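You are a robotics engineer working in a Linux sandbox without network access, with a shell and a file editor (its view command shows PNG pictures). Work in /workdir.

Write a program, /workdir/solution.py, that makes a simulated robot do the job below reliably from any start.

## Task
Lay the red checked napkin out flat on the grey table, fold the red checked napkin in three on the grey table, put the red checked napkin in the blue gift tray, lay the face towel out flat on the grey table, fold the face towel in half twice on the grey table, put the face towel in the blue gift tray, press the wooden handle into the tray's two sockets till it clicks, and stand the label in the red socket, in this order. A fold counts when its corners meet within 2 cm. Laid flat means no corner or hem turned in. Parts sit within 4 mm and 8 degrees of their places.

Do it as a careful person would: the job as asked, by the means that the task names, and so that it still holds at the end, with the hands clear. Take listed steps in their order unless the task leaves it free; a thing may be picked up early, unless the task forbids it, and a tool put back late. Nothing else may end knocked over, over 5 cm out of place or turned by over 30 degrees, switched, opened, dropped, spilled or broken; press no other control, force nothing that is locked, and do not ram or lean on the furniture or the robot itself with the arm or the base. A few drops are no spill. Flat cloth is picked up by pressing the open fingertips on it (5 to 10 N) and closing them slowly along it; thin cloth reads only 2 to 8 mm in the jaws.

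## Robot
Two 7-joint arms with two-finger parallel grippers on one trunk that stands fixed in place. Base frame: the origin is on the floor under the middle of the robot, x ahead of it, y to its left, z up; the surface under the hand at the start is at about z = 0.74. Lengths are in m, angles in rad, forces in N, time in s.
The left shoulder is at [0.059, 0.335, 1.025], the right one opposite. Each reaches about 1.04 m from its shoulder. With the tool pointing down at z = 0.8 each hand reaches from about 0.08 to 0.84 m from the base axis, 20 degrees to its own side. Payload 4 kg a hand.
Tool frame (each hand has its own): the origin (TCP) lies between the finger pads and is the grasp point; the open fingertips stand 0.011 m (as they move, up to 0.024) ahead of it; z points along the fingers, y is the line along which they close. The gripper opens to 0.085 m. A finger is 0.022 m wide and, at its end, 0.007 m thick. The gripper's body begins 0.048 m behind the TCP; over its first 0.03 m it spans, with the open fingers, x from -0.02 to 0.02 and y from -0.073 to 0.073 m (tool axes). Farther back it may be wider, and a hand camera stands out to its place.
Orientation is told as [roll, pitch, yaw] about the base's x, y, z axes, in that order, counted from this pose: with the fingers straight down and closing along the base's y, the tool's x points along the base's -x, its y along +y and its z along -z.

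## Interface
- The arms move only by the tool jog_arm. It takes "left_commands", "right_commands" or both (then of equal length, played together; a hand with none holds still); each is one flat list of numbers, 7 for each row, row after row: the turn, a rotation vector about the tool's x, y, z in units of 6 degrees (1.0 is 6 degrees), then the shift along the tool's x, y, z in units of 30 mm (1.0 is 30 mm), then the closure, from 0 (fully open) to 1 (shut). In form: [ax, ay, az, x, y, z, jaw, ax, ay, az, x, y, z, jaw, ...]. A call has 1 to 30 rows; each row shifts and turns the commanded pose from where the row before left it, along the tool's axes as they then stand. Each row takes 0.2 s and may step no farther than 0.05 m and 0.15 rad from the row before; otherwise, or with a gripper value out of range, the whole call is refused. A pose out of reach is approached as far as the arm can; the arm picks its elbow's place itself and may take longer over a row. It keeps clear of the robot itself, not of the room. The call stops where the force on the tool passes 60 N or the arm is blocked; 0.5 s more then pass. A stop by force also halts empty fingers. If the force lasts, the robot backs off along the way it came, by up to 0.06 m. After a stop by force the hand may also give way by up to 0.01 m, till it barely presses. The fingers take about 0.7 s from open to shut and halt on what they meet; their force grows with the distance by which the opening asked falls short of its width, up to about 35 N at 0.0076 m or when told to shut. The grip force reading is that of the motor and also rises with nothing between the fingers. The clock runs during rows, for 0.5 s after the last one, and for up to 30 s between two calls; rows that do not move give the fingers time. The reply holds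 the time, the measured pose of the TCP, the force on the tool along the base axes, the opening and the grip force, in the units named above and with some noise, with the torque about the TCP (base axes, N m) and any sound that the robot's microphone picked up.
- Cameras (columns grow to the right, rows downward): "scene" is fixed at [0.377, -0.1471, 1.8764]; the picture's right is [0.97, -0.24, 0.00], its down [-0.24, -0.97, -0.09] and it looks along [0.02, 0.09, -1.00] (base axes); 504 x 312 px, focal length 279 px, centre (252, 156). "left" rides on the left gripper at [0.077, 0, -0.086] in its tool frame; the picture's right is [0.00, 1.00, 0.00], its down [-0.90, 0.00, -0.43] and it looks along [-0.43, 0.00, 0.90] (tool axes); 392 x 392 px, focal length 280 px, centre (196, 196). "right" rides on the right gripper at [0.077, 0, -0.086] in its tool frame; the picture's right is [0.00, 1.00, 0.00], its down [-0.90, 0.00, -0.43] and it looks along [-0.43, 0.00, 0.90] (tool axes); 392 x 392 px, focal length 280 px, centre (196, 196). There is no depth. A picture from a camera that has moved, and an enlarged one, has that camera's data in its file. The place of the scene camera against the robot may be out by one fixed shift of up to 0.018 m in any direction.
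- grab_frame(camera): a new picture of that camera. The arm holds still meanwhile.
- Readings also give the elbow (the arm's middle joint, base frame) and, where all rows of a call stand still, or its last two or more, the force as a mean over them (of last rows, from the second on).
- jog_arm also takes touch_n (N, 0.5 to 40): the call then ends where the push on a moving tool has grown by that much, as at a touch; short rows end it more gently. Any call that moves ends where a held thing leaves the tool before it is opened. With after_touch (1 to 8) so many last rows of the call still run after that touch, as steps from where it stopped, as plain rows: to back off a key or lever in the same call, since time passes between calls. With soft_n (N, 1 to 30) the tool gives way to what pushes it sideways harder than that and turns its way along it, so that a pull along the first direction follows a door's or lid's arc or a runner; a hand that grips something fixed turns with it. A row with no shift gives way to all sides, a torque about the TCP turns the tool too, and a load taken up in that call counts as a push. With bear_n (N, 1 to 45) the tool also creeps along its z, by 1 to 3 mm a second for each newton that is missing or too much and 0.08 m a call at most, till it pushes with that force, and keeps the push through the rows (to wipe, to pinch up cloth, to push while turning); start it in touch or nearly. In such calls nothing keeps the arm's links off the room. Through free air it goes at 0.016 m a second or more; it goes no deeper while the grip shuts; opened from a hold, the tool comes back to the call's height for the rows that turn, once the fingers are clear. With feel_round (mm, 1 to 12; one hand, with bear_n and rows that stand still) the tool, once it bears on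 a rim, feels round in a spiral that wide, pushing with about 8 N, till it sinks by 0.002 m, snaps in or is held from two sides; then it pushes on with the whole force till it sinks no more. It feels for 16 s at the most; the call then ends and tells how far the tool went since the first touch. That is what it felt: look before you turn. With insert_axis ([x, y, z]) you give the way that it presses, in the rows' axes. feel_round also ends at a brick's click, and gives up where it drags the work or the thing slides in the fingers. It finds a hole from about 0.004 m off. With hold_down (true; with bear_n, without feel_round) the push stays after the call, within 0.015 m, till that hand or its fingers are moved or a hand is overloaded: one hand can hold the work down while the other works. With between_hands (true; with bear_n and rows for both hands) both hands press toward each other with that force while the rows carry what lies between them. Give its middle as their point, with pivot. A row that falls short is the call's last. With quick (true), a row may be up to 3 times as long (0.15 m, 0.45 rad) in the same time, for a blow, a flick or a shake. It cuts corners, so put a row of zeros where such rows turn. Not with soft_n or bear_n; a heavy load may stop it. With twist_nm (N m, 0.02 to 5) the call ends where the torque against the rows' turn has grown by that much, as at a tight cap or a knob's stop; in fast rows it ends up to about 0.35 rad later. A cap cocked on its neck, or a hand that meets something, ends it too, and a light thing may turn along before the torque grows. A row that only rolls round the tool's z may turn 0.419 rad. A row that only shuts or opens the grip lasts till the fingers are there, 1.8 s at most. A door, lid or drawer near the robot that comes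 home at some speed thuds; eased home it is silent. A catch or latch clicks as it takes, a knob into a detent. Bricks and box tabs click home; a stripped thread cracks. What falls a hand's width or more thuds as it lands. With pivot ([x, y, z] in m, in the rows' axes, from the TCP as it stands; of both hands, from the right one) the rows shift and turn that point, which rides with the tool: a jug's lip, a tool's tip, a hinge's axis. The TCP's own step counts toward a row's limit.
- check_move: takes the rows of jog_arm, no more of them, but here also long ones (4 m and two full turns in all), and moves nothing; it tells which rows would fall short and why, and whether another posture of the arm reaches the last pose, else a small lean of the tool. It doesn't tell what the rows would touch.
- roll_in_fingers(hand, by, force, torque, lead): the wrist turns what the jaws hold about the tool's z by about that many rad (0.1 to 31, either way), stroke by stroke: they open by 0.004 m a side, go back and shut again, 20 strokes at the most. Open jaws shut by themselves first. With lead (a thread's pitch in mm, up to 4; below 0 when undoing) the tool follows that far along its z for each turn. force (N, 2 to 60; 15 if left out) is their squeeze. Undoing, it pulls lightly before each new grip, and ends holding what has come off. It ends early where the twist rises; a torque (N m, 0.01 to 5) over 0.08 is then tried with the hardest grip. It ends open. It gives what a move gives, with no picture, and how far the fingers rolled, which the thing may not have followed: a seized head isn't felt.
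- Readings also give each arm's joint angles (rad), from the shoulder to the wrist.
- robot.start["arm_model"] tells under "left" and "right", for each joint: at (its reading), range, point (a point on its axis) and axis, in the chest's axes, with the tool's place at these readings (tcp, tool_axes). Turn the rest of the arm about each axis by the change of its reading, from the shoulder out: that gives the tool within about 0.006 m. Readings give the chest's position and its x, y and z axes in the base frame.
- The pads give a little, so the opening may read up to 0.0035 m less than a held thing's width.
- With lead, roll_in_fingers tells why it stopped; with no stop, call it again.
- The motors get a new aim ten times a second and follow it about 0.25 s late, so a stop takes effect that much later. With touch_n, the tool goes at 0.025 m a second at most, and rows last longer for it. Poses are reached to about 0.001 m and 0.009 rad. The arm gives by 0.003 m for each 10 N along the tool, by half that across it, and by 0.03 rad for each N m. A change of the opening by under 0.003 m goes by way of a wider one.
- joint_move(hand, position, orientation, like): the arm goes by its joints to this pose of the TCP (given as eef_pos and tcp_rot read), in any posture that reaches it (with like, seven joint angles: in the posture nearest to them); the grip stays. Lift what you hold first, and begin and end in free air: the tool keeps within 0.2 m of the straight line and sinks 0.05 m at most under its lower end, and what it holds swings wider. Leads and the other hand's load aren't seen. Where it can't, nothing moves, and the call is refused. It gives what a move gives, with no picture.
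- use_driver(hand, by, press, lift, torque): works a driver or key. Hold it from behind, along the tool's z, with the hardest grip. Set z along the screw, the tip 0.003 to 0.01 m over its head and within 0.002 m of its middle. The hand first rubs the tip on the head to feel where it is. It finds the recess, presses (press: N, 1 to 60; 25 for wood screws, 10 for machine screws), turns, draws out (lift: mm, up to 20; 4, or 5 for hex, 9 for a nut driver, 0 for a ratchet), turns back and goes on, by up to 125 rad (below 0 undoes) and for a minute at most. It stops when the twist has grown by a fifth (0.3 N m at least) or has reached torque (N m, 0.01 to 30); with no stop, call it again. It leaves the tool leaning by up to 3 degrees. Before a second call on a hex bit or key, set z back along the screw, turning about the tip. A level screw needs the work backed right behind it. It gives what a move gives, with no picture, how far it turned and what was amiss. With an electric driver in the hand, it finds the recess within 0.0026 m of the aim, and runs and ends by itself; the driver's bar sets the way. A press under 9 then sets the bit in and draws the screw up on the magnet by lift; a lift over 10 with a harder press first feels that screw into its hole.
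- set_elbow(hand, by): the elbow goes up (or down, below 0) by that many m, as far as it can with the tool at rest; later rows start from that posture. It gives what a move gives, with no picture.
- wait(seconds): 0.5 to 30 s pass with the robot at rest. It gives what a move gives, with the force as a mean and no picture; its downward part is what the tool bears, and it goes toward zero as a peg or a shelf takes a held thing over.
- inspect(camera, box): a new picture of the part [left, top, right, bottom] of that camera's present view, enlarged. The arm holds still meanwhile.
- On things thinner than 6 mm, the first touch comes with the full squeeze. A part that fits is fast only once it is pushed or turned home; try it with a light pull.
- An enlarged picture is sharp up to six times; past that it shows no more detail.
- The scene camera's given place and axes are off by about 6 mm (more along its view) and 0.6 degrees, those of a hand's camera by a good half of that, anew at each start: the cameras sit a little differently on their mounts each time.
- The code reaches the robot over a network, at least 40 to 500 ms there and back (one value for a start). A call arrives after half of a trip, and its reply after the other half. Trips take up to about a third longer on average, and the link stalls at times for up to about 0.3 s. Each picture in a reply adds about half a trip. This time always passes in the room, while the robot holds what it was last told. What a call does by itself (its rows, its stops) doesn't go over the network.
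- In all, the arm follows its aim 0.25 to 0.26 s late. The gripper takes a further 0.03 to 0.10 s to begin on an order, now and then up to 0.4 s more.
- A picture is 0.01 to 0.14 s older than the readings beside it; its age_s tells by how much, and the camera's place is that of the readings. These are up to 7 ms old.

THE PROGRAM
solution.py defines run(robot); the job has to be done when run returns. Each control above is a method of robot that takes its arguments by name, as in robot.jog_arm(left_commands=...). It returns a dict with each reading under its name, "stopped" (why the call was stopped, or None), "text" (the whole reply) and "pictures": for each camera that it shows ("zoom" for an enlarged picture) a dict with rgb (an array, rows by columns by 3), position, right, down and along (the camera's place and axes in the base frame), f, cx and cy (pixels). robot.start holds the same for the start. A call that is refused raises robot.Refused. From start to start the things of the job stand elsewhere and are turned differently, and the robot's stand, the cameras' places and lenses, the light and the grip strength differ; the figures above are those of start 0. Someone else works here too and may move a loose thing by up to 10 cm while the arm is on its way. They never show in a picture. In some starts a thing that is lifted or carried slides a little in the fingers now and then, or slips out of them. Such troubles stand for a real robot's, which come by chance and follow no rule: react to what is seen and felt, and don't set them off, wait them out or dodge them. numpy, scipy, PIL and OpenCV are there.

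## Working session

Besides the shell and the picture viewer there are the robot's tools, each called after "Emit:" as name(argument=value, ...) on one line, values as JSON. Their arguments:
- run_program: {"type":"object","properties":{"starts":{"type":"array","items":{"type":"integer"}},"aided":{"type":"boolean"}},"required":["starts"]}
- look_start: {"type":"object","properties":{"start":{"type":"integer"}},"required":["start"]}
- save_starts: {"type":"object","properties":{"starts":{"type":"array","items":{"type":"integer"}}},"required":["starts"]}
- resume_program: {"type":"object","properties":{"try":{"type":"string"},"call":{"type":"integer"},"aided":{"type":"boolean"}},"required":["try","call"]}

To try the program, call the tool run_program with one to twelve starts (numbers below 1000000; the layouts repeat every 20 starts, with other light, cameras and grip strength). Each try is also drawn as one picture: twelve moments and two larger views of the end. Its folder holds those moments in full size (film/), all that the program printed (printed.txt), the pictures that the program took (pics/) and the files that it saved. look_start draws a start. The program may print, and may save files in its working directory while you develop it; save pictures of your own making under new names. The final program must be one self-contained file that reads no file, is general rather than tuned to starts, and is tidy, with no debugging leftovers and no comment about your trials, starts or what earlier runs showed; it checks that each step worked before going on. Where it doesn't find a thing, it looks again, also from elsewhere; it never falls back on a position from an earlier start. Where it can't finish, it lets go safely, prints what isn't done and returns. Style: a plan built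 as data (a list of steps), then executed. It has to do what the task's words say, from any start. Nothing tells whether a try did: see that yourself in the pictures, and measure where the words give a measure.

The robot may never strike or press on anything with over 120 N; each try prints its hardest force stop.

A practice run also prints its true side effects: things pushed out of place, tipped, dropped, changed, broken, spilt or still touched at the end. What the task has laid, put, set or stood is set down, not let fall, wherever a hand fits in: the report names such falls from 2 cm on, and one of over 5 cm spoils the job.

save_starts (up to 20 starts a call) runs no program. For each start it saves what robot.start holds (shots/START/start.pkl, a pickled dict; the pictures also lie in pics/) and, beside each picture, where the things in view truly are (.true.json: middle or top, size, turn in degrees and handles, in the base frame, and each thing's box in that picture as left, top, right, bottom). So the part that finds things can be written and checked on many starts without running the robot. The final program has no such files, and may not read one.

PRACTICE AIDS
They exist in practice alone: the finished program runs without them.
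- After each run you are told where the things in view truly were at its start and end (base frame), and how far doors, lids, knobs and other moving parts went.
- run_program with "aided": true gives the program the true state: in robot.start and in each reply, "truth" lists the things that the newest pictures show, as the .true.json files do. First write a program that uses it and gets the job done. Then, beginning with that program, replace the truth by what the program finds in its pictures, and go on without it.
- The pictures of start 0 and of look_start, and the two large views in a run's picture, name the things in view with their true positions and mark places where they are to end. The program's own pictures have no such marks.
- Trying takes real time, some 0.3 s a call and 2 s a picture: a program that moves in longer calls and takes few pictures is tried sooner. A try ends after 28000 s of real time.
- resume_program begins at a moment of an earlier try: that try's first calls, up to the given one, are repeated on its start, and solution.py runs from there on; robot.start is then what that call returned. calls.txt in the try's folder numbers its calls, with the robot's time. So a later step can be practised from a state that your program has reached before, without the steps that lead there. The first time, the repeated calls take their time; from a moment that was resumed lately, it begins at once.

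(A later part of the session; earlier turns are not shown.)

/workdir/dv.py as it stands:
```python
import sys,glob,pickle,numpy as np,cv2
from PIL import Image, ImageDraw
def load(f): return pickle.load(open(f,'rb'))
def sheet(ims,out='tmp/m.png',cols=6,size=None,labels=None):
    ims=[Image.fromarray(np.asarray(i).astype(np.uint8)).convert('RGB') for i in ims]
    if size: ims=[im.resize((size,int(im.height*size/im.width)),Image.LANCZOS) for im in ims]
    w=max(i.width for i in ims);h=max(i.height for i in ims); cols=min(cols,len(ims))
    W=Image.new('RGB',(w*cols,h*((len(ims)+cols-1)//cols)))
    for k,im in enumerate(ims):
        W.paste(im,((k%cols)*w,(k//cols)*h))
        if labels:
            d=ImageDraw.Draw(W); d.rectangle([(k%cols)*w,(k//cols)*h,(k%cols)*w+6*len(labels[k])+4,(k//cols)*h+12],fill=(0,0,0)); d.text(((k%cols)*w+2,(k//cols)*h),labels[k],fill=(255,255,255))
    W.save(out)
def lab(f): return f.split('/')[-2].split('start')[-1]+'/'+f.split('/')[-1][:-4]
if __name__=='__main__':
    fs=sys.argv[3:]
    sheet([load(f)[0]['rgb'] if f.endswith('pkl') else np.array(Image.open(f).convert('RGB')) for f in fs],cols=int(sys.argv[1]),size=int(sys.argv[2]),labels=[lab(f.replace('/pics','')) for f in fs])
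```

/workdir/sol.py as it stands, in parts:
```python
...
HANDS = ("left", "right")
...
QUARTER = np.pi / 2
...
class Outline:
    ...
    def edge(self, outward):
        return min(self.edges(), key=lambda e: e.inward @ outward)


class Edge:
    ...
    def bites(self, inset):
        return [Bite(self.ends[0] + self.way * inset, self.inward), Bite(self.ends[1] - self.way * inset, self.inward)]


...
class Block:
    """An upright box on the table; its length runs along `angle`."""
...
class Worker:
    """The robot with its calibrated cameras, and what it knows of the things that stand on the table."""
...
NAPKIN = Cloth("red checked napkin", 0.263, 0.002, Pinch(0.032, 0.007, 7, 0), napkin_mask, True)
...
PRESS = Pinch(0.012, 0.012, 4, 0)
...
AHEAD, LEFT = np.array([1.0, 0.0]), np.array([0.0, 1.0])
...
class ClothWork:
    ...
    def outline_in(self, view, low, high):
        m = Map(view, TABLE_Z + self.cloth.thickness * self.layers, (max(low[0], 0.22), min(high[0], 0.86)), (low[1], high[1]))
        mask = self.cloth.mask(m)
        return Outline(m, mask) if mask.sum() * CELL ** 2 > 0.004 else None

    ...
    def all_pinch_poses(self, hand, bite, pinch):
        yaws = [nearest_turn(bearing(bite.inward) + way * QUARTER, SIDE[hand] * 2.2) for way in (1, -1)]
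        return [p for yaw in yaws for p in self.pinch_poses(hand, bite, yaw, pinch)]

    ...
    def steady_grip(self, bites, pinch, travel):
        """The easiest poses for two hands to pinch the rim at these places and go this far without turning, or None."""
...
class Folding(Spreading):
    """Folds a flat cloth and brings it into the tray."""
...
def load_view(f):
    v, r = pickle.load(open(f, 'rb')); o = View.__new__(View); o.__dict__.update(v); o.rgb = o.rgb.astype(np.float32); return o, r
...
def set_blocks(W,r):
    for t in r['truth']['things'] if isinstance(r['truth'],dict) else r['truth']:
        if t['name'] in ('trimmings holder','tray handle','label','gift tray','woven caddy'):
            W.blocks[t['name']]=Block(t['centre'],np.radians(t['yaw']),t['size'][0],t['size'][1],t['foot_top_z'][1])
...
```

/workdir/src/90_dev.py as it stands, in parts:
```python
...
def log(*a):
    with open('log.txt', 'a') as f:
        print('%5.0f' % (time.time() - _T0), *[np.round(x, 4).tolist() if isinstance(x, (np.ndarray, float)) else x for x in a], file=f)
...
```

View /workdir/tmp/m.png

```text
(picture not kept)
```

```bash
cd /workdir && cat > stat1.py <<'E'
import glob,re,sys
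rows=[]
for d in sorted(glob.glob('runs/01[479]_start*')):
    L=open(d+'/log.txt').read().split('\n'); last=None; a0=None
    k=int(d.split('start')[1]); run=d[5:8]
    towel=k<{'014':3,'017':6,'019':4}[run]
    if towel: continue
    for l in L:
        w=l.split()
        if len(w)<2: continue
        if w[1]=='area':
            a=float(w[2])/0.0692
            if last: rows.append((last[1],last[0],a0,a,d[5:],last[2])); last=None
            a0=a
        if w[1]=='choice': last=[float(w[2]),l.count('[')-1,'']
        if last and w[1]=='stretched': last[2]+=' str %s>%s'%(w[2],w[3])
        if last and w[1]=='STOP': last[2]+=' STOP'
        if last and w[1]=='hang': last[2]+=' h'+w[2][0]
for r in sorted(rows):
    if r[0]==2: print('%d %.2f  %.2f -> %.2f %s %s'%r)
import numpy as np
print(np.round([[r[2],r[3]] for r in rows if r[0]==1],2).mean(0),len([r for r in rows if r[0]==1]))
E
python3 stat1.py
```

```text
2 0.03  0.41 -> 0.35 019_start6  str 0.1541>0.2174 hl hr
2 0.03  0.56 -> 0.51 019_start6  str 0.1359>0.1654 hl hr
2 0.04  0.81 -> 0.48 019_start10  str 0.0886>0.0931 hl hrTraceback (most recent call last):
  File "/workdir/stat1.py", line 20, in <module>
    if r[0]==2: print('%d %.2f  %.2f -> %.2f %s %s'%r)
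                      ~~~~~~~~~~~~~~~~~~~~~~~~~~~~~^~
TypeError: must be real number, not NoneType
```

```bash
cd /workdir && cat > t15.py <<'E'
from sol import *
import sol
sol.log=lambda *a:None
class R: start=pickle.load(open('shots/4/start.pkl','rb'))
W=Worker(R); goal=np.array([0.765,-0.11])
W.blocks['trimmings holder']=Block(goal,QUARTER,0.313,0.05,0.765); W.blocks['tray handle']=Block(goal,QUARTER,0.313,0.014,0.892)
W.blocks['gift tray']=Block((0.5,-0.415),0,0.36,0.2,0.797); W.blocks['sockets']=Block((0.5,-0.415),0,0.02,0.246,0.792)
F=Folding(W,NAPKIN); F.lane=-0.11
v,r=load_view('runs/019_start4/v008.pkl'); o=F.outline_in(v,np.array([0.25,-0.35]),np.array([0.8,0.1]))
e=o.edge(AHEAD); print(e.ends)
for b in e.bites(0.025):
  for h in HANDS: print(b,h,[np.round(p,2).tolist() for p in F.all_pinch_poses(h,b,PRESS)][:3])
print(F.steady_grip(e.bites(0.025),PRESS,np.array([0.69,-0.11])-e.middle))
E
python3 t15.py; grep -n "area\|STOP" runs/019_start4/log.txt | cut -c1-200
```

```text
(array([ 0.57746196, -0.22987183]), array([0.57174429, 0.02646671]))
Bite(at=array([ 0.57690447, -0.20487805]), inward=array([-0.99975133, -0.02229958])) left [[0.56, -0.2, 0.77, 4.73, -0.15, -0.0], [0.56, -0.2, 0.77, 4.73, -0.3, -0.0], [0.56, -0.19, 0.77, 4.73, -0.45, -0.0]]
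Bite(at=array([ 0.57690447, -0.20487805]), inward=array([-0.99975133, -0.02229958])) right [[0.56, -0.21, 0.77, -1.55, 0.0, -0.0], [0.56, -0.21, 0.77, -1.55, 0.15, -0.0], [0.56, -0.2, 0.77, -1.55, -0.15, -0.0]]
Bite(at=array([0.57230178, 0.00147293]), inward=array([-0.99975133, -0.02229958])) left [[0.55, 0.0, 0.77, 4.73, 0.0, -0.0], [0.55, -0.0, 0.77, 4.73, 0.15, -0.0], [0.55, 0.0, 0.77, 4.73, -0.15, -0.0]]
Bite(at=array([0.57230178, 0.00147293]), inward=array([-0.99975133, -0.02229958])) right [[0.55, 0.0, 0.77, -1.55, 0.0, -0.0], [0.55, -0.0, 0.77, -1.55, 0.15, -0.0], [0.55, 0.0, 0.77, -1.55, -0.15, -0.0]]
Grip(poses={'left': array([5.54306260e-01, 1.07153687e-03, 7.65857151e-01, 1.59309776e+00,
       0.00000000e+00, 0.00000000e+00]), 'right': array([ 0.55906616, -0.21232796,  0.76656473, -1.54849489,  0.3       ,
       -0.        ])}, bites={'left': Bite(at=array([0.57230178, 0.00147293]), inward=array([-0.99975133, -0.02229958])), 'right': Bite(at=array([ 0.57690447, -0.20487805]), inward=array([-0.99975133, -0.02229958]))}, pinch=Pinch(gap=0.012, margin=0.012, force=4, tilt=0))
3:   20 area 0.013 len [0.1026, 0.1165, 0.1152, 0.1222] fault [0.0167, 0.0149, 0.0215, 0.0215] mid [0.4184, 0.219] True
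11:  176 area 0.0301 len [0.1254, 0.2277, 0.1439, 0.2401] fault [0.0297, 0.0287, 0.0333, 0.0333] mid [0.4477, -0.0121] True
26:  321 area 0.0481 len [0.1696, 0.2592, 0.2299, 0.2416] fault [0.026, 0.0081, 0.0091, 0.026] mid [0.4804, -0.0706] True
40:  435 area 0.0615 len [0.2647, 0.2411, 0.2561, 0.227] fault [0.0061, 0.0047, 0.0023, 0.0044] mid [0.4569, -0.1058] True
42:  439 area 0.0614 len [0.2645, 0.2399, 0.256, 0.2271] fault [0.0069, 0.0038, 0.0029, 0.0042] mid [0.4574, -0.1056] True
44:  444 area 0.0614 len [0.2645, 0.24, 0.2564, 0.2271] fault [0.0069, 0.0041, 0.0028, 0.0044] mid [0.4574, -0.1056] True
59:  573 area 0.0659 len [0.2525, 0.2657, 0.2457, 0.2616] fault [0.008, 0.0039, 0.0082, 0.0084] mid [0.4747, -0.1043] True
61:  580 area 0.066 len [0.2532, 0.2656, 0.2456, 0.2618] fault [0.0078, 0.004, 0.0085, 0.0086] mid [0.4745, -0.1044] True
63:  584 area 0.066 len [0.2532, 0.2656, 0.2458, 0.2617] fault [0.0081, 0.004, 0.0084, 0.0086] mid [0.4746, -0.1044] True
77:  681 area 0.0648 len [0.2561, 0.2489, 0.2622, 0.2555] fault [0.0187, 0.0045, 0.0044, 0.0044] mid [0.452, -0.102] True
79:  685 area 0.0648 len [0.2563, 0.2492, 0.262, 0.2556] fault [0.0186, 0.0049, 0.004, 0.004] mid [0.4522, -0.1018] True
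81:  690 area 0.0649 len [0.2561, 0.2492, 0.2621, 0.2548] fault [0.0181, 0.0049, 0.004, 0.004] mid [0.4523, -0.1019] True
96:  794 area 0.0624 len [0.2271, 0.2644, 0.2378, 0.2625] fault [0.0043, 0.0043, 0.0031, 0.0152] mid [0.4814, -0.112] True
```

```bash
cd /workdir && sed -i 's/if last: rows.append/if last and a0: rows.append/' stat1.py && python3 stat1.py; sed -n 36,46p runs/019_start4/log.txt | cut -c1-260; python3 - <<'E'
from sol import *
import sol
sol.log=lambda *a:None
class R: start=pickle.load(open('shots/4/start.pkl','rb'))
W=Worker(R); goal=np.array([0.765,-0.11])
W.blocks['trimmings holder']=Block(goal,QUARTER,0.313,0.05,0.765); W.blocks['tray handle']=Block(goal,QUARTER,0.313,0.014,0.892)
W.blocks['gift tray']=Block((0.5,-0.415),0,0.36,0.2,0.797); W.blocks['sockets']=Block((0.5,-0.415),0,0.02,0.246,0.792)
F=Folding(W,NAPKIN); F.lane=-0.11
for f in ('v007','v008','v009','v010','v014','v021'):
  v,r=load_view('runs/019_start4/%s.pkl'%f); o=F.outline_in(v,np.array([0.25,-0.35]),np.array([0.8,0.1]))
  e=o.edge(AHEAD); g=F.steady_grip(e.bites(0.025),PRESS,np.array([0.69,-0.11])-e.middle); print(f,e.length,g and np.round(list(g.poses.values()),2).tolist())
E
```

```text
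2 0.03  0.41 -> 0.35 019_start6  str 0.1541>0.2174 hl hr
2 0.03  0.56 -> 0.51 019_start6  str 0.1359>0.1654 hl hr
2 0.04  0.81 -> 0.48 019_start10  str 0.0886>0.0931 hl hr
2 0.07  0.45 -> 0.24 019_start11  str 0.1993>0.2827 hl hr hl
2 0.10  0.66 -> 0.68 019_start10  str 0.1756>0.2035 hl hr
2 0.11  0.44 -> 0.42 019_start9  str 0.1287>0.1622 hl hr
2 0.11  0.41 -> 0.53 019_start8  str 0.0991>0.1179 hl hr
2 0.12  0.53 -> 0.49 019_start8  str 0.0815>0.1098 hl hr
2 0.12  0.46 -> 0.61 017_start7  str 0.1813>0.2255 hl hr
2 0.13  0.50 -> 0.43 019_start5  str 0.1153>0.1272 hl hr
2 0.13  0.43 -> 0.49 017_start10  str 0.0938>0.1026 hl hr
2 0.13  0.47 -> 0.36 019_start6  str 0.1627>0.1616 hl hr
2 0.13  0.50 -> 0.59 019_start11  str 0.12>0.1692 hl hr
2 0.13  0.43 -> 0.46 014_start3  STOP
2 0.14  0.35 -> 0.47 019_start6  STOP STOP str 0.1538>0.1292 hl hr
2 0.15  0.69 -> 0.31 019_start9  STOP str 0.1608>0.0981 STOP hl hr STOP
2 0.16  0.32 -> 0.86 017_start11  str 0.1253>0.1575 hl hr
2 0.16  0.48 -> 0.41 019_start10  STOP str 0.1233>0.177 hl hr
2 0.16  0.42 -> 0.69 019_start9  str 0.1363>0.1534 hl hr
2 0.16  0.34 -> 0.37 017_start9  str 0.0923>0.1275 hl hr
2 0.17  0.46 -> 0.91 014_start11  str 0.1637>0.1595 hl hr
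2 0.17  0.75 -> 0.97 019_start7  str 0.1613>0.1734 hl hr
2 0.18  0.53 -> 0.82 019_start10  str 0.142>0.2181 hl hr
2 0.18  0.36 -> 0.32 019_start5  str 0.1634>0.2021 hl hr
2 0.18  0.61 -> 0.60 014_start7 
2 0.19  0.40 -> 0.87 019_start5  str 0.1823>0.2062 hl hr
2 0.20  0.65 -> 0.50 019_start10  str 0.2041>0.2215 hl hr
2 0.20  0.46 -> 0.45 019_start8 
2 0.23  0.79 -> 0.81 019_start10  str 0.2018>0.2106 hl hr
2 0.23  0.34 -> 0.40 017_start7  hl hr
2 0.23  0.37 -> 0.49 019_start11  str 0.1876>0.2347 hl hr
2 0.24  0.46 -> 0.94 014_start3  str 0.1833>0.1922 hl hr
2 0.25  0.68 -> 0.65 019_start10  hl hr
2 0.25  0.40 -> 0.71 014_start5  str 0.131>0.1989 hl hr
2 0.26  0.49 -> 0.54 014_start10  str 0.1595>0.1861 hl hr
2 0.26  0.38 -> 0.37 019_start11  str 0.0918>0.1163 hl hr
2 0.27  0.34 -> 0.53 019_start10  str 0.2178>0.2814 hl hr hl
2 0.27  0.30 -> 0.46 017_start6  str 0.0715>0.1106 hl hr
2 0.27  0.36 -> 0.46 014_start6  str 0.0954>0.1227 hl hr
2 0.28  0.36 -> 0.25 014_start8  str 0.1811>0.2025 hl hr hr
2 0.29  0.40 -> 0.34 017_start7  str 0.1373>0.2645 hl hr
2 0.30  0.82 -> 0.66 019_start10  str 0.1216>0.1316 hl hr
2 0.31  0.59 -> 0.79 019_start11  str 0.1223>0.1308 hl hr
2 0.32  0.63 -> 0.93 014_start10  str 0.203>0.2072 hl hr
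2 0.33  0.40 -> 0.66 017_start7  str 0.1365>0.1579 hl hr
2 0.33  0.31 -> 0.45 019_start11  str 0.1212>0.2311 hl hr
2 0.34  0.72 -> 0.34 019_start5  STOP str 0.1559>0.1083 hl hr STOP
2 0.35  0.52 -> 0.38 019_start7  str 0.0837>0.1179 hl hr
2 0.35  0.50 -> 0.79 019_start10  str 0.1516>0.161 hl hr
2 0.38  0.43 -> 0.70 019_start4  str 0.0854>0.1008 hl hr
2 0.38  0.80 -> 0.93 017_start8  str 0.1682>0.1754 hl hr
2 0.38  0.51 -> 0.85 017_start8  str 0.1454>0.1986 hl hr
2 0.39  0.65 -> 0.90 017_start10  STOP str 0.1749>0.1998 hl hr
2 0.39  0.37 -> 0.70 017_start9  str 0.1517>0.2081 hl hr
2 0.39  0.38 -> 0.96 019_start7  str 0.1707>0.2344 hl hr
2 0.40  0.50 -> 0.48 014_start4 
2 0.41  0.60 -> 0.74 014_start7  str 0.193>0.2211 hl hr
2 0.42  0.49 -> 0.65 017_start10  str 0.1047>0.1125 hl hr
2 0.49  0.49 -> 0.92 019_start8  str 0.1738>0.2188 hl hr
2 0.50  0.26 -> 0.28 014_start9  str 0.2177>0.2936 hl hr hl STOP
2 0.50  0.58 -> 0.92 014_start4  str 0.1812>0.2011 hl hr
2 0.51  0.46 -> 0.31 017_start6  str 0.1945>0.2841 hl hr hl
2 0.51  0.36 -> 0.43 014_start3  str 0.1802>0.1879 hl hr
2 0.52  0.79 -> 0.82 019_start11  str 0.1784>0.1869 hl hr
2 0.58  0.47 -> 0.58 014_start4  hl hr
2 0.58  0.61 -> 0.82 017_start7  str 0.1725>0.1856 hl hr
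2 0.59  0.28 -> 0.26 014_start9 
2 0.59  0.82 -> 0.29 017_start7  STOP hl hr
2 0.62  0.74 -> 0.95 014_start7  str 0.1964>0.2058 hl hr
2 0.62  0.54 -> 0.63 014_start10  str 0.1632>0.1639 hl hr
2 0.63  0.31 -> 0.93 017_start6  str 0.2093>0.22 hl hr
2 0.63  0.99 -> 0.75 017_start10  STOP str 0.2144>0.2265 hl hr
2 0.63  0.29 -> 0.40 017_start7  hl hr
2 0.65  0.89 -> 0.95 019_start4  str 0.2042>0.2218 hl hr
2 0.68  0.87 -> 0.72 019_start5  STOP str 0.1962>0.1479 hl hr
2 0.70  0.94 -> 0.90 019_start4  str 0.2216>0.2402 hl hr
2 0.70  0.87 -> 0.92 017_start8  str 0.2024>0.205 hl hr
2 0.72  0.48 -> 0.47 014_start4  STOP
2 0.72  0.85 -> 0.80 017_start8  str 0.21>0.2211 hl hr
2 0.74  0.80 -> 0.90 017_start10  hl hr
2 0.76  0.93 -> 0.95 014_start10 
2 0.77  0.89 -> 0.91 014_start3  STOP
2 0.77  1.00 -> 0.93 017_start10  STOP str 0.2094>0.2269 hl hr
2 0.83  0.75 -> 0.80 017_start10  hl hr
2 0.83  0.99 -> 0.93 017_start11  str 0.2154>0.226 hl hr
2 0.84  0.97 -> 0.89 014_start3  hl hr
2 0.88  0.96 -> 0.96 014_start11 
2 0.89  0.94 -> 0.97 014_start3 
2 0.90  0.92 -> 0.91 019_start8  str 0.2168>0.2348 hl hr
2 0.90  0.95 -> 0.94 019_start4  hl hr
2 0.95  0.91 -> 0.99 014_start11  hl hr
2 0.95  1.00 -> 0.87 017_start8  hl hr
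2 0.98  0.70 -> 0.89 019_start4  hl hr
2 0.99  0.99 -> 0.96 017_start8  hl hr STOP
2 1.03  1.01 -> 0.92 017_start11  hl hr
2 1.03  1.00 -> 0.75 019_start7  STOP hl hr
2 1.06  0.86 -> 0.94 017_start11  hl hr
2 1.11  0.92 -> 0.93 014_start4 
2 1.16  0.99 -> 0.96 014_start11  hl hr
[0.30428571 0.36246753] 77
  378 hang left t 103.2 p [0.491, 0.003, 1.086, 1.573, -0.009, 0.002] err [0.7, 0.2, -1.3, 2.2, -9.0, 2.0] F [-0.3, 0.4, -0.9] open 0.0015 q [0.5, 0.6, -0.3, 0.9, 0.2, 1.6, 0.8]  
  378 hang right t 103.2 p [0.491, -0.223, 1.084, -1.572, 0.002, -0.009] err [0.7, 0.3, -2.7, -1.2, 2.0, -9.0] F [0.6, 0.3, 0.0] open 0.0024 q [-0.2, 0.4, -0.7, 1.3, 0.2, 1.5, 1.1]  
  409 down left t 109.6 p [0.361, 0.004, 0.77, 1.573, -0.01, 0.002] err [1.3, 1.0, -1.2, 2.2, -10.0, 2.0] F [0.0, -0.1, 1.1] open 0.0015 q [0.7, 0.7, -0.2, 1.8, 0.3, 0.6, 0.5]  
  409 down right t 109.6 p [0.358, -0.224, 0.77, -1.571, 0.0, -0.003] err [-1.5, -1.0, -1.4, -0.2, 0.0, -3.0] F [0.2, 0.4, 3.4] open 0.0024 q [0.0, 0.6, -0.4, 2.3, 0.6, 0.4, 0.6]  
  435 area 0.0615 len [0.2647, 0.2411, 0.2561, 0.227] fault [0.0061, 0.0047, 0.0023, 0.0044] mid [0.4569, -0.1058] True
  435 true (-0 0 z1) (3 -3 z12) (3 -3 z1) (3 6 z1) [[0.577, -0.23, 0.741], [0.569, 0.029, 0.752], [0.342, 0.022, 0.741], [0.339, -0.233, 0.741]] top 0.76
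  439 area 0.0614 len [0.2645, 0.2399, 0.256, 0.2271] fault [0.0069, 0.0038, 0.0029, 0.0042] mid [0.4574, -0.1056] True
  439 true (-0 1 z1) (3 -3 z12) (3 -3 z1) (1 6 z1) [[0.577, -0.23, 0.741], [0.569, 0.029, 0.752], [0.342, 0.022, 0.741], [0.339, -0.233, 0.741]] top 0.76
  444 area 0.0614 len [0.2645, 0.24, 0.2564, 0.2271] fault [0.0069, 0.0041, 0.0028, 0.0044] mid [0.4574, -0.1056] True
  444 true (-0 1 z1) (3 -2 z12) (3 -3 z1) (1 6 z1) [[0.577, -0.23, 0.741], [0.569, 0.029, 0.752], [0.342, 0.022, 0.741], [0.339, -0.233, 0.741]] top 0.76
  444 choice 0.65 [[0.561, -0.232], [0.357, -0.237]] False
v007 0.2568408516952907 [[0.55, 0.0, 0.77, 1.59, 0.0, 0.0], [0.56, -0.21, 0.77, -1.55, 0.3, -0.0]]
v008 0.25640230290449084 [[0.55, 0.0, 0.77, 1.59, 0.0, 0.0], [0.56, -0.21, 0.77, -1.55, 0.3, -0.0]]
v009 0.25772082393855955 [[0.55, 0.0, 0.77, 1.59, 0.0, 0.0], [0.56, -0.21, 0.77, -1.55, 0.3, -0.0]]
v010 0.2562105241816815 [[0.55, 0.0, 0.77, 1.59, 0.0, 0.0], [0.56, -0.21, 0.77, -1.55, 0.3, -0.0]]
v014 0.26568803093615 [[0.58, 0.0, 0.77, 1.55, 0.0, 0.0], [0.58, -0.22, 0.77, -1.6, 0.3, -0.0]]
v021 0.26196477546842334 [[0.56, 0.01, 0.77, 1.57, 0.0, 0.0], [0.56, -0.21, 0.77, -1.57, 0.3, -0.0]]
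```

```bash
cd /workdir && tail -4 src/90_dev.py | cut -c1-200; echo ...; sed -n 15p old/body_017.py | cut -c1-200
```

```text
    goal[1]=c[1]+np.clip(goal[1]-c[1],-0.3*(goal[0]-c[0]),0.3*(goal[0]-c[0]))
    A.move({'right':[at(c,a,0),at(goal,0,0)]},speed=0.06,spin=0.2); state(A,'pushed',['right'])
    A.move({'right':[at(goal,0,0.03),at(goal,0,0.08,0.95)]})
    W.blocks['woven caddy']=Block((0.84,0.39),QUARTER,0.22,0.12,0.85); set_blocks(W,W.robot.start)
...
    W.blocks['trimmings holder']=Block(goal,QUARTER,0.313,0.05,0.765); W.blocks['tray handle']=Block(goal,QUARTER,0.313,0.014,0.892); W.blocks.pop('label')
```

```bash
cd /workdir && sed -n 15p old/body_017.py >> src/90_dev.py; grep -h "down right" runs/019_start{1,3}/log.txt | tail -8 | cut -c1-120; python3 dv.py 4 470 runs/019_start1/v010.pkl runs/019_start1/v011.pkl runs/019_start1/v013.pkl runs/019_start7/v028.pkl runs/019_start3/v010.pkl runs/019_start3/v011.pkl runs/019_start3/v013.pkl runs/019_start7/v032.pkl runs/019_start7/v029.pkl runs/019_start7/v030.pkl runs/019_start7/v033.pkl runs/019_start7/v036.pkl
```

```text
  194 down right t 49.5 p [0.652, -0.212, 0.775, -1.574, 0.145, 0.004] err [1.5, -5.1, 1.1, -3.2, -11.1, 4.0] F [1.4, 2.
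  310 down right t 88.6 p [0.576, -0.23, 0.777, -1.564, -0.002, 0.004] err [1.2, 0.6, 0.8, 0.0, -2.0, 4.0] F [0.6, 0.2, 
  387 down right t 109.9 p [0.589, 0.002, 0.783, 0.007, 0.157, 0.005] err [-1.2, 1.6, -1.9, 0.1, 7.0, 5.0] F [-2.0, 0.1,
  504 down right t 133.8 p [0.468, -0.413, 0.788, -1.567, 0.002, -0.007] err [-0.2, 1.8, -0.9, 3.8, 2.0, -7.0] F [-0.1, 
  149 down right t 43.6 p [0.65, -0.215, 0.774, -1.571, 0.033, -0.002] err [0.1, -0.0, 1.1, -0.2, -4.6, -2.0] F [0.7, 1.
  268 down right t 86.3 p [0.575, -0.231, 0.776, -1.562, 0.005, -0.002] err [0.5, 0.4, -0.5, -2.0, 5.0, -2.0] F [-0.1, 0
  358 down right t 108.9 p [0.569, -0.002, 0.782, -3.098, 0.297, 0.005] err [-2.6, 1.1, -2.4, 6.7, -3.0, 5.0] F [-1.5, -
  494 down right t 136.7 p [0.465, -0.415, 0.789, -1.569, -0.007, -0.007] err [-2.4, 0.1, 0.2, 1.8, -7.0, -7.0] F [-0.5,
```

View /workdir/tmp/m.png

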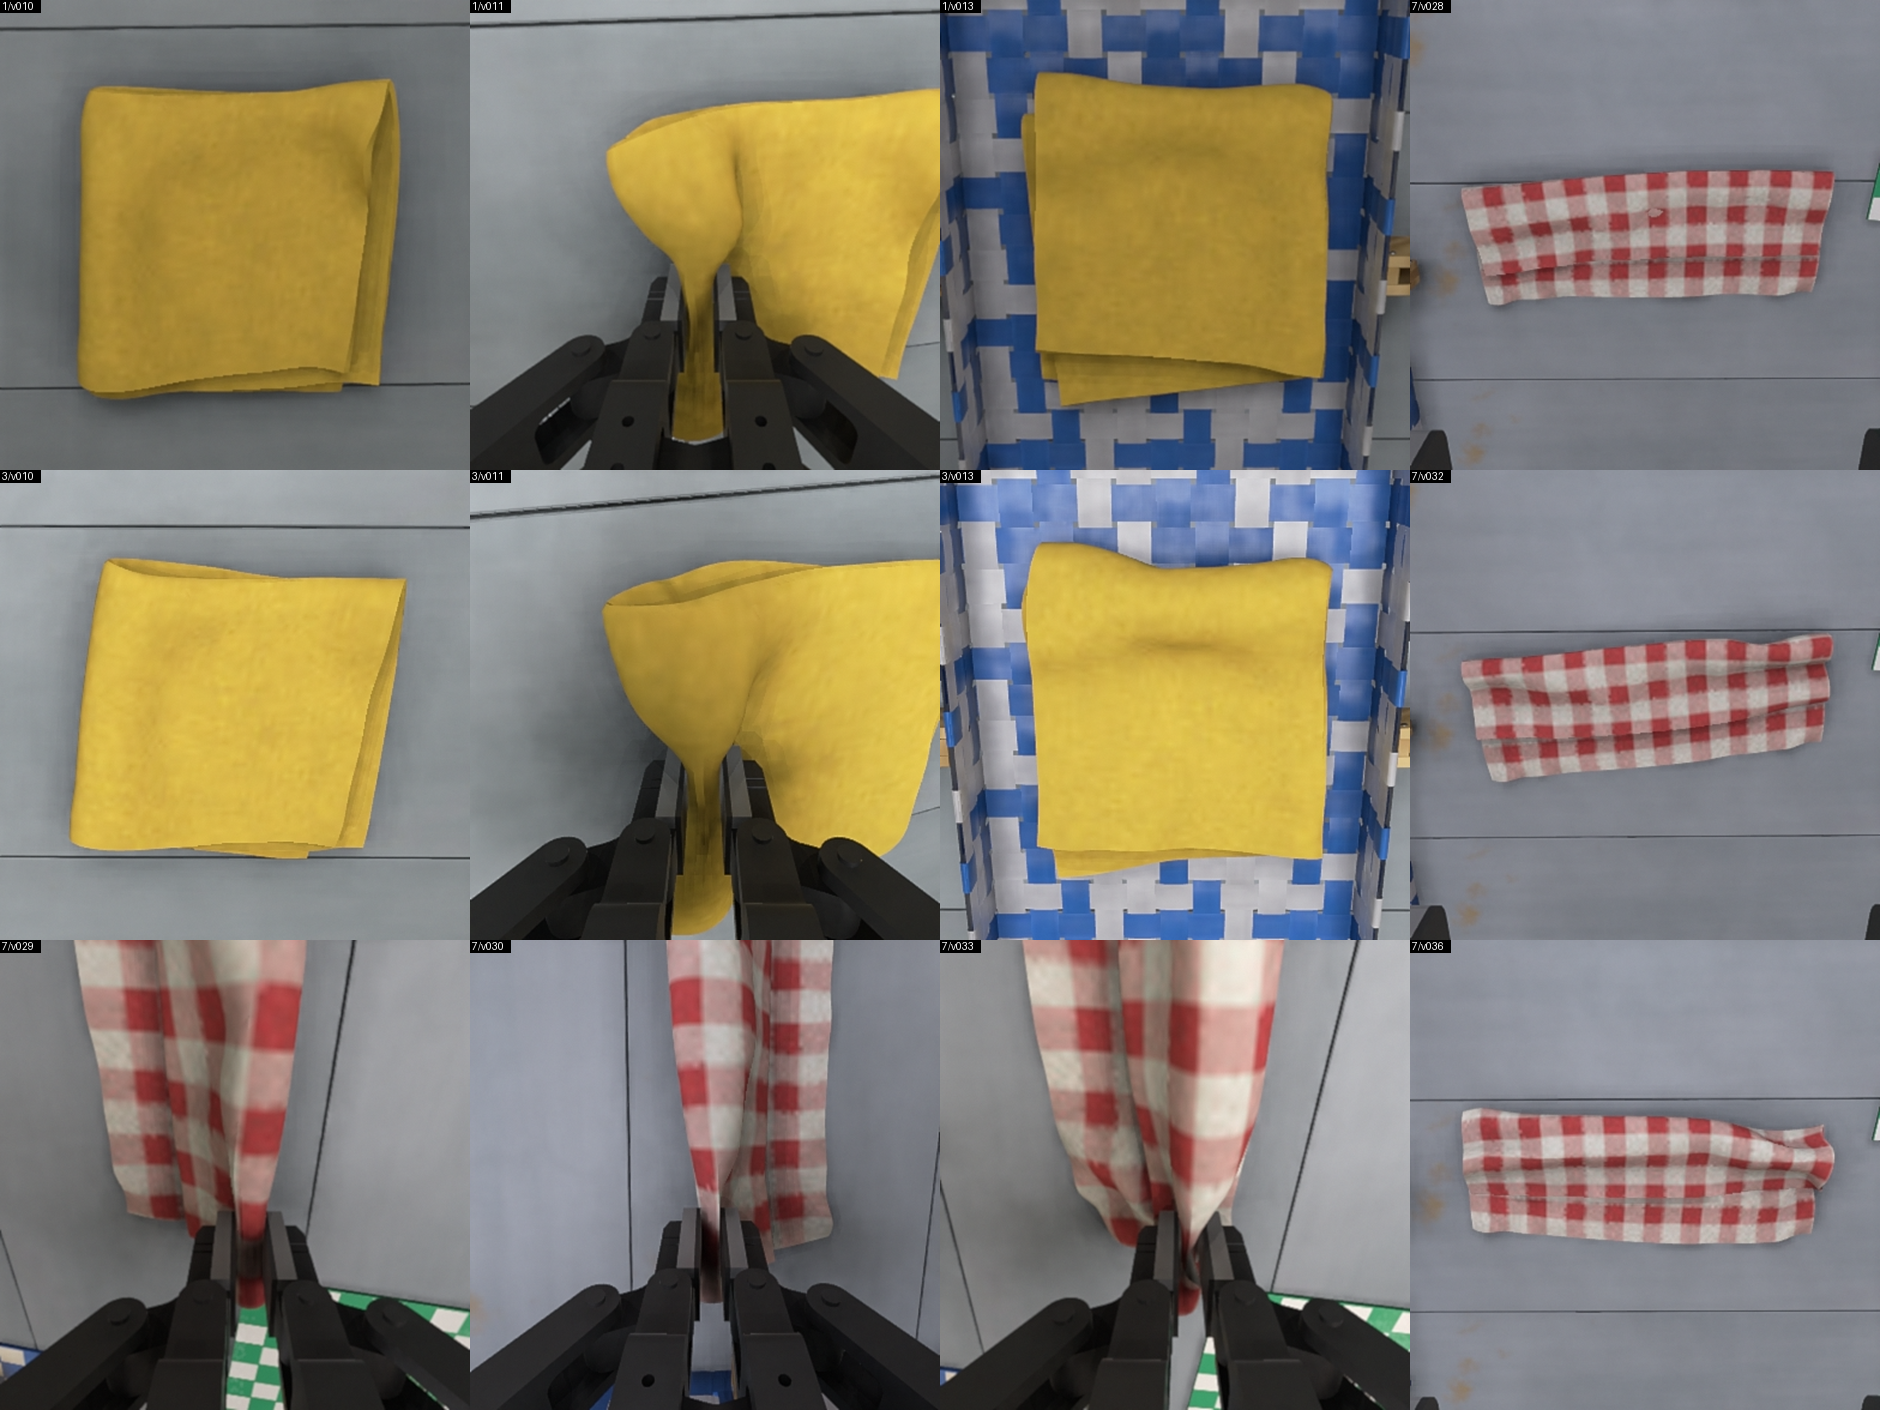

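```bash
cd /workdir && python3 - <<'E'
import pickle,numpy as np,cv2
from dv import sheet
ims=[];labs=[]
def crop(f,b):
    v=pickle.load(open(f,'rb'))[0]['rgb']; h,w=v.shape[:2]; print(f,v.shape)
    c=v[int(b[1]*h):int(b[3]*h),int(b[0]*w):int(b[2]*w)].astype(np.float32)
    g=c[...,1]; c=np.clip((c-np.percentile(g,2))/(np.percentile(g,98)-np.percentile(g,2))*200+30,0,255)
    ims.append(cv2.resize(c,(600,600),interpolation=cv2.INTER_CUBIC).clip(0,255).astype(np.uint8)); labs.append(f[9:])
crop('runs/019_start1/v010.pkl',(0.45,0.45,0.9,0.9)); crop('runs/019_start1/v010.pkl',(0.45,0.1,0.9,0.55)); crop('runs/019_start1/v013.pkl',(0.1,0.5,0.55,0.95))
crop('runs/019_start3/v010.pkl',(0.45,0.45,0.9,0.9)); crop('runs/019_start3/v010.pkl',(0.45,0.1,0.9,0.55)); crop('runs/019_start3/v013.pkl',(0.1,0.5,0.55,0.95))
sheet(ims,'tmp/m.png',3,520,labs)
E
ls runs/019_start3/film
```

```text
runs/019_start1/v010.pkl (392, 392, 3)
runs/019_start1/v010.pkl (392, 392, 3)
runs/019_start1/v013.pkl (392, 392, 3)
runs/019_start3/v010.pkl (392, 392, 3)
runs/019_start3/v010.pkl (392, 392, 3)
runs/019_start3/v013.pkl (392, 392, 3)
00_0s.png
01_11s.png
02_23s.png
03_35s.png
04_50s.png
05_61s.png
06_82s.png
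07_93s.png
08_105s.png
09_118s.png
10_133s.png
11_144s.png
```

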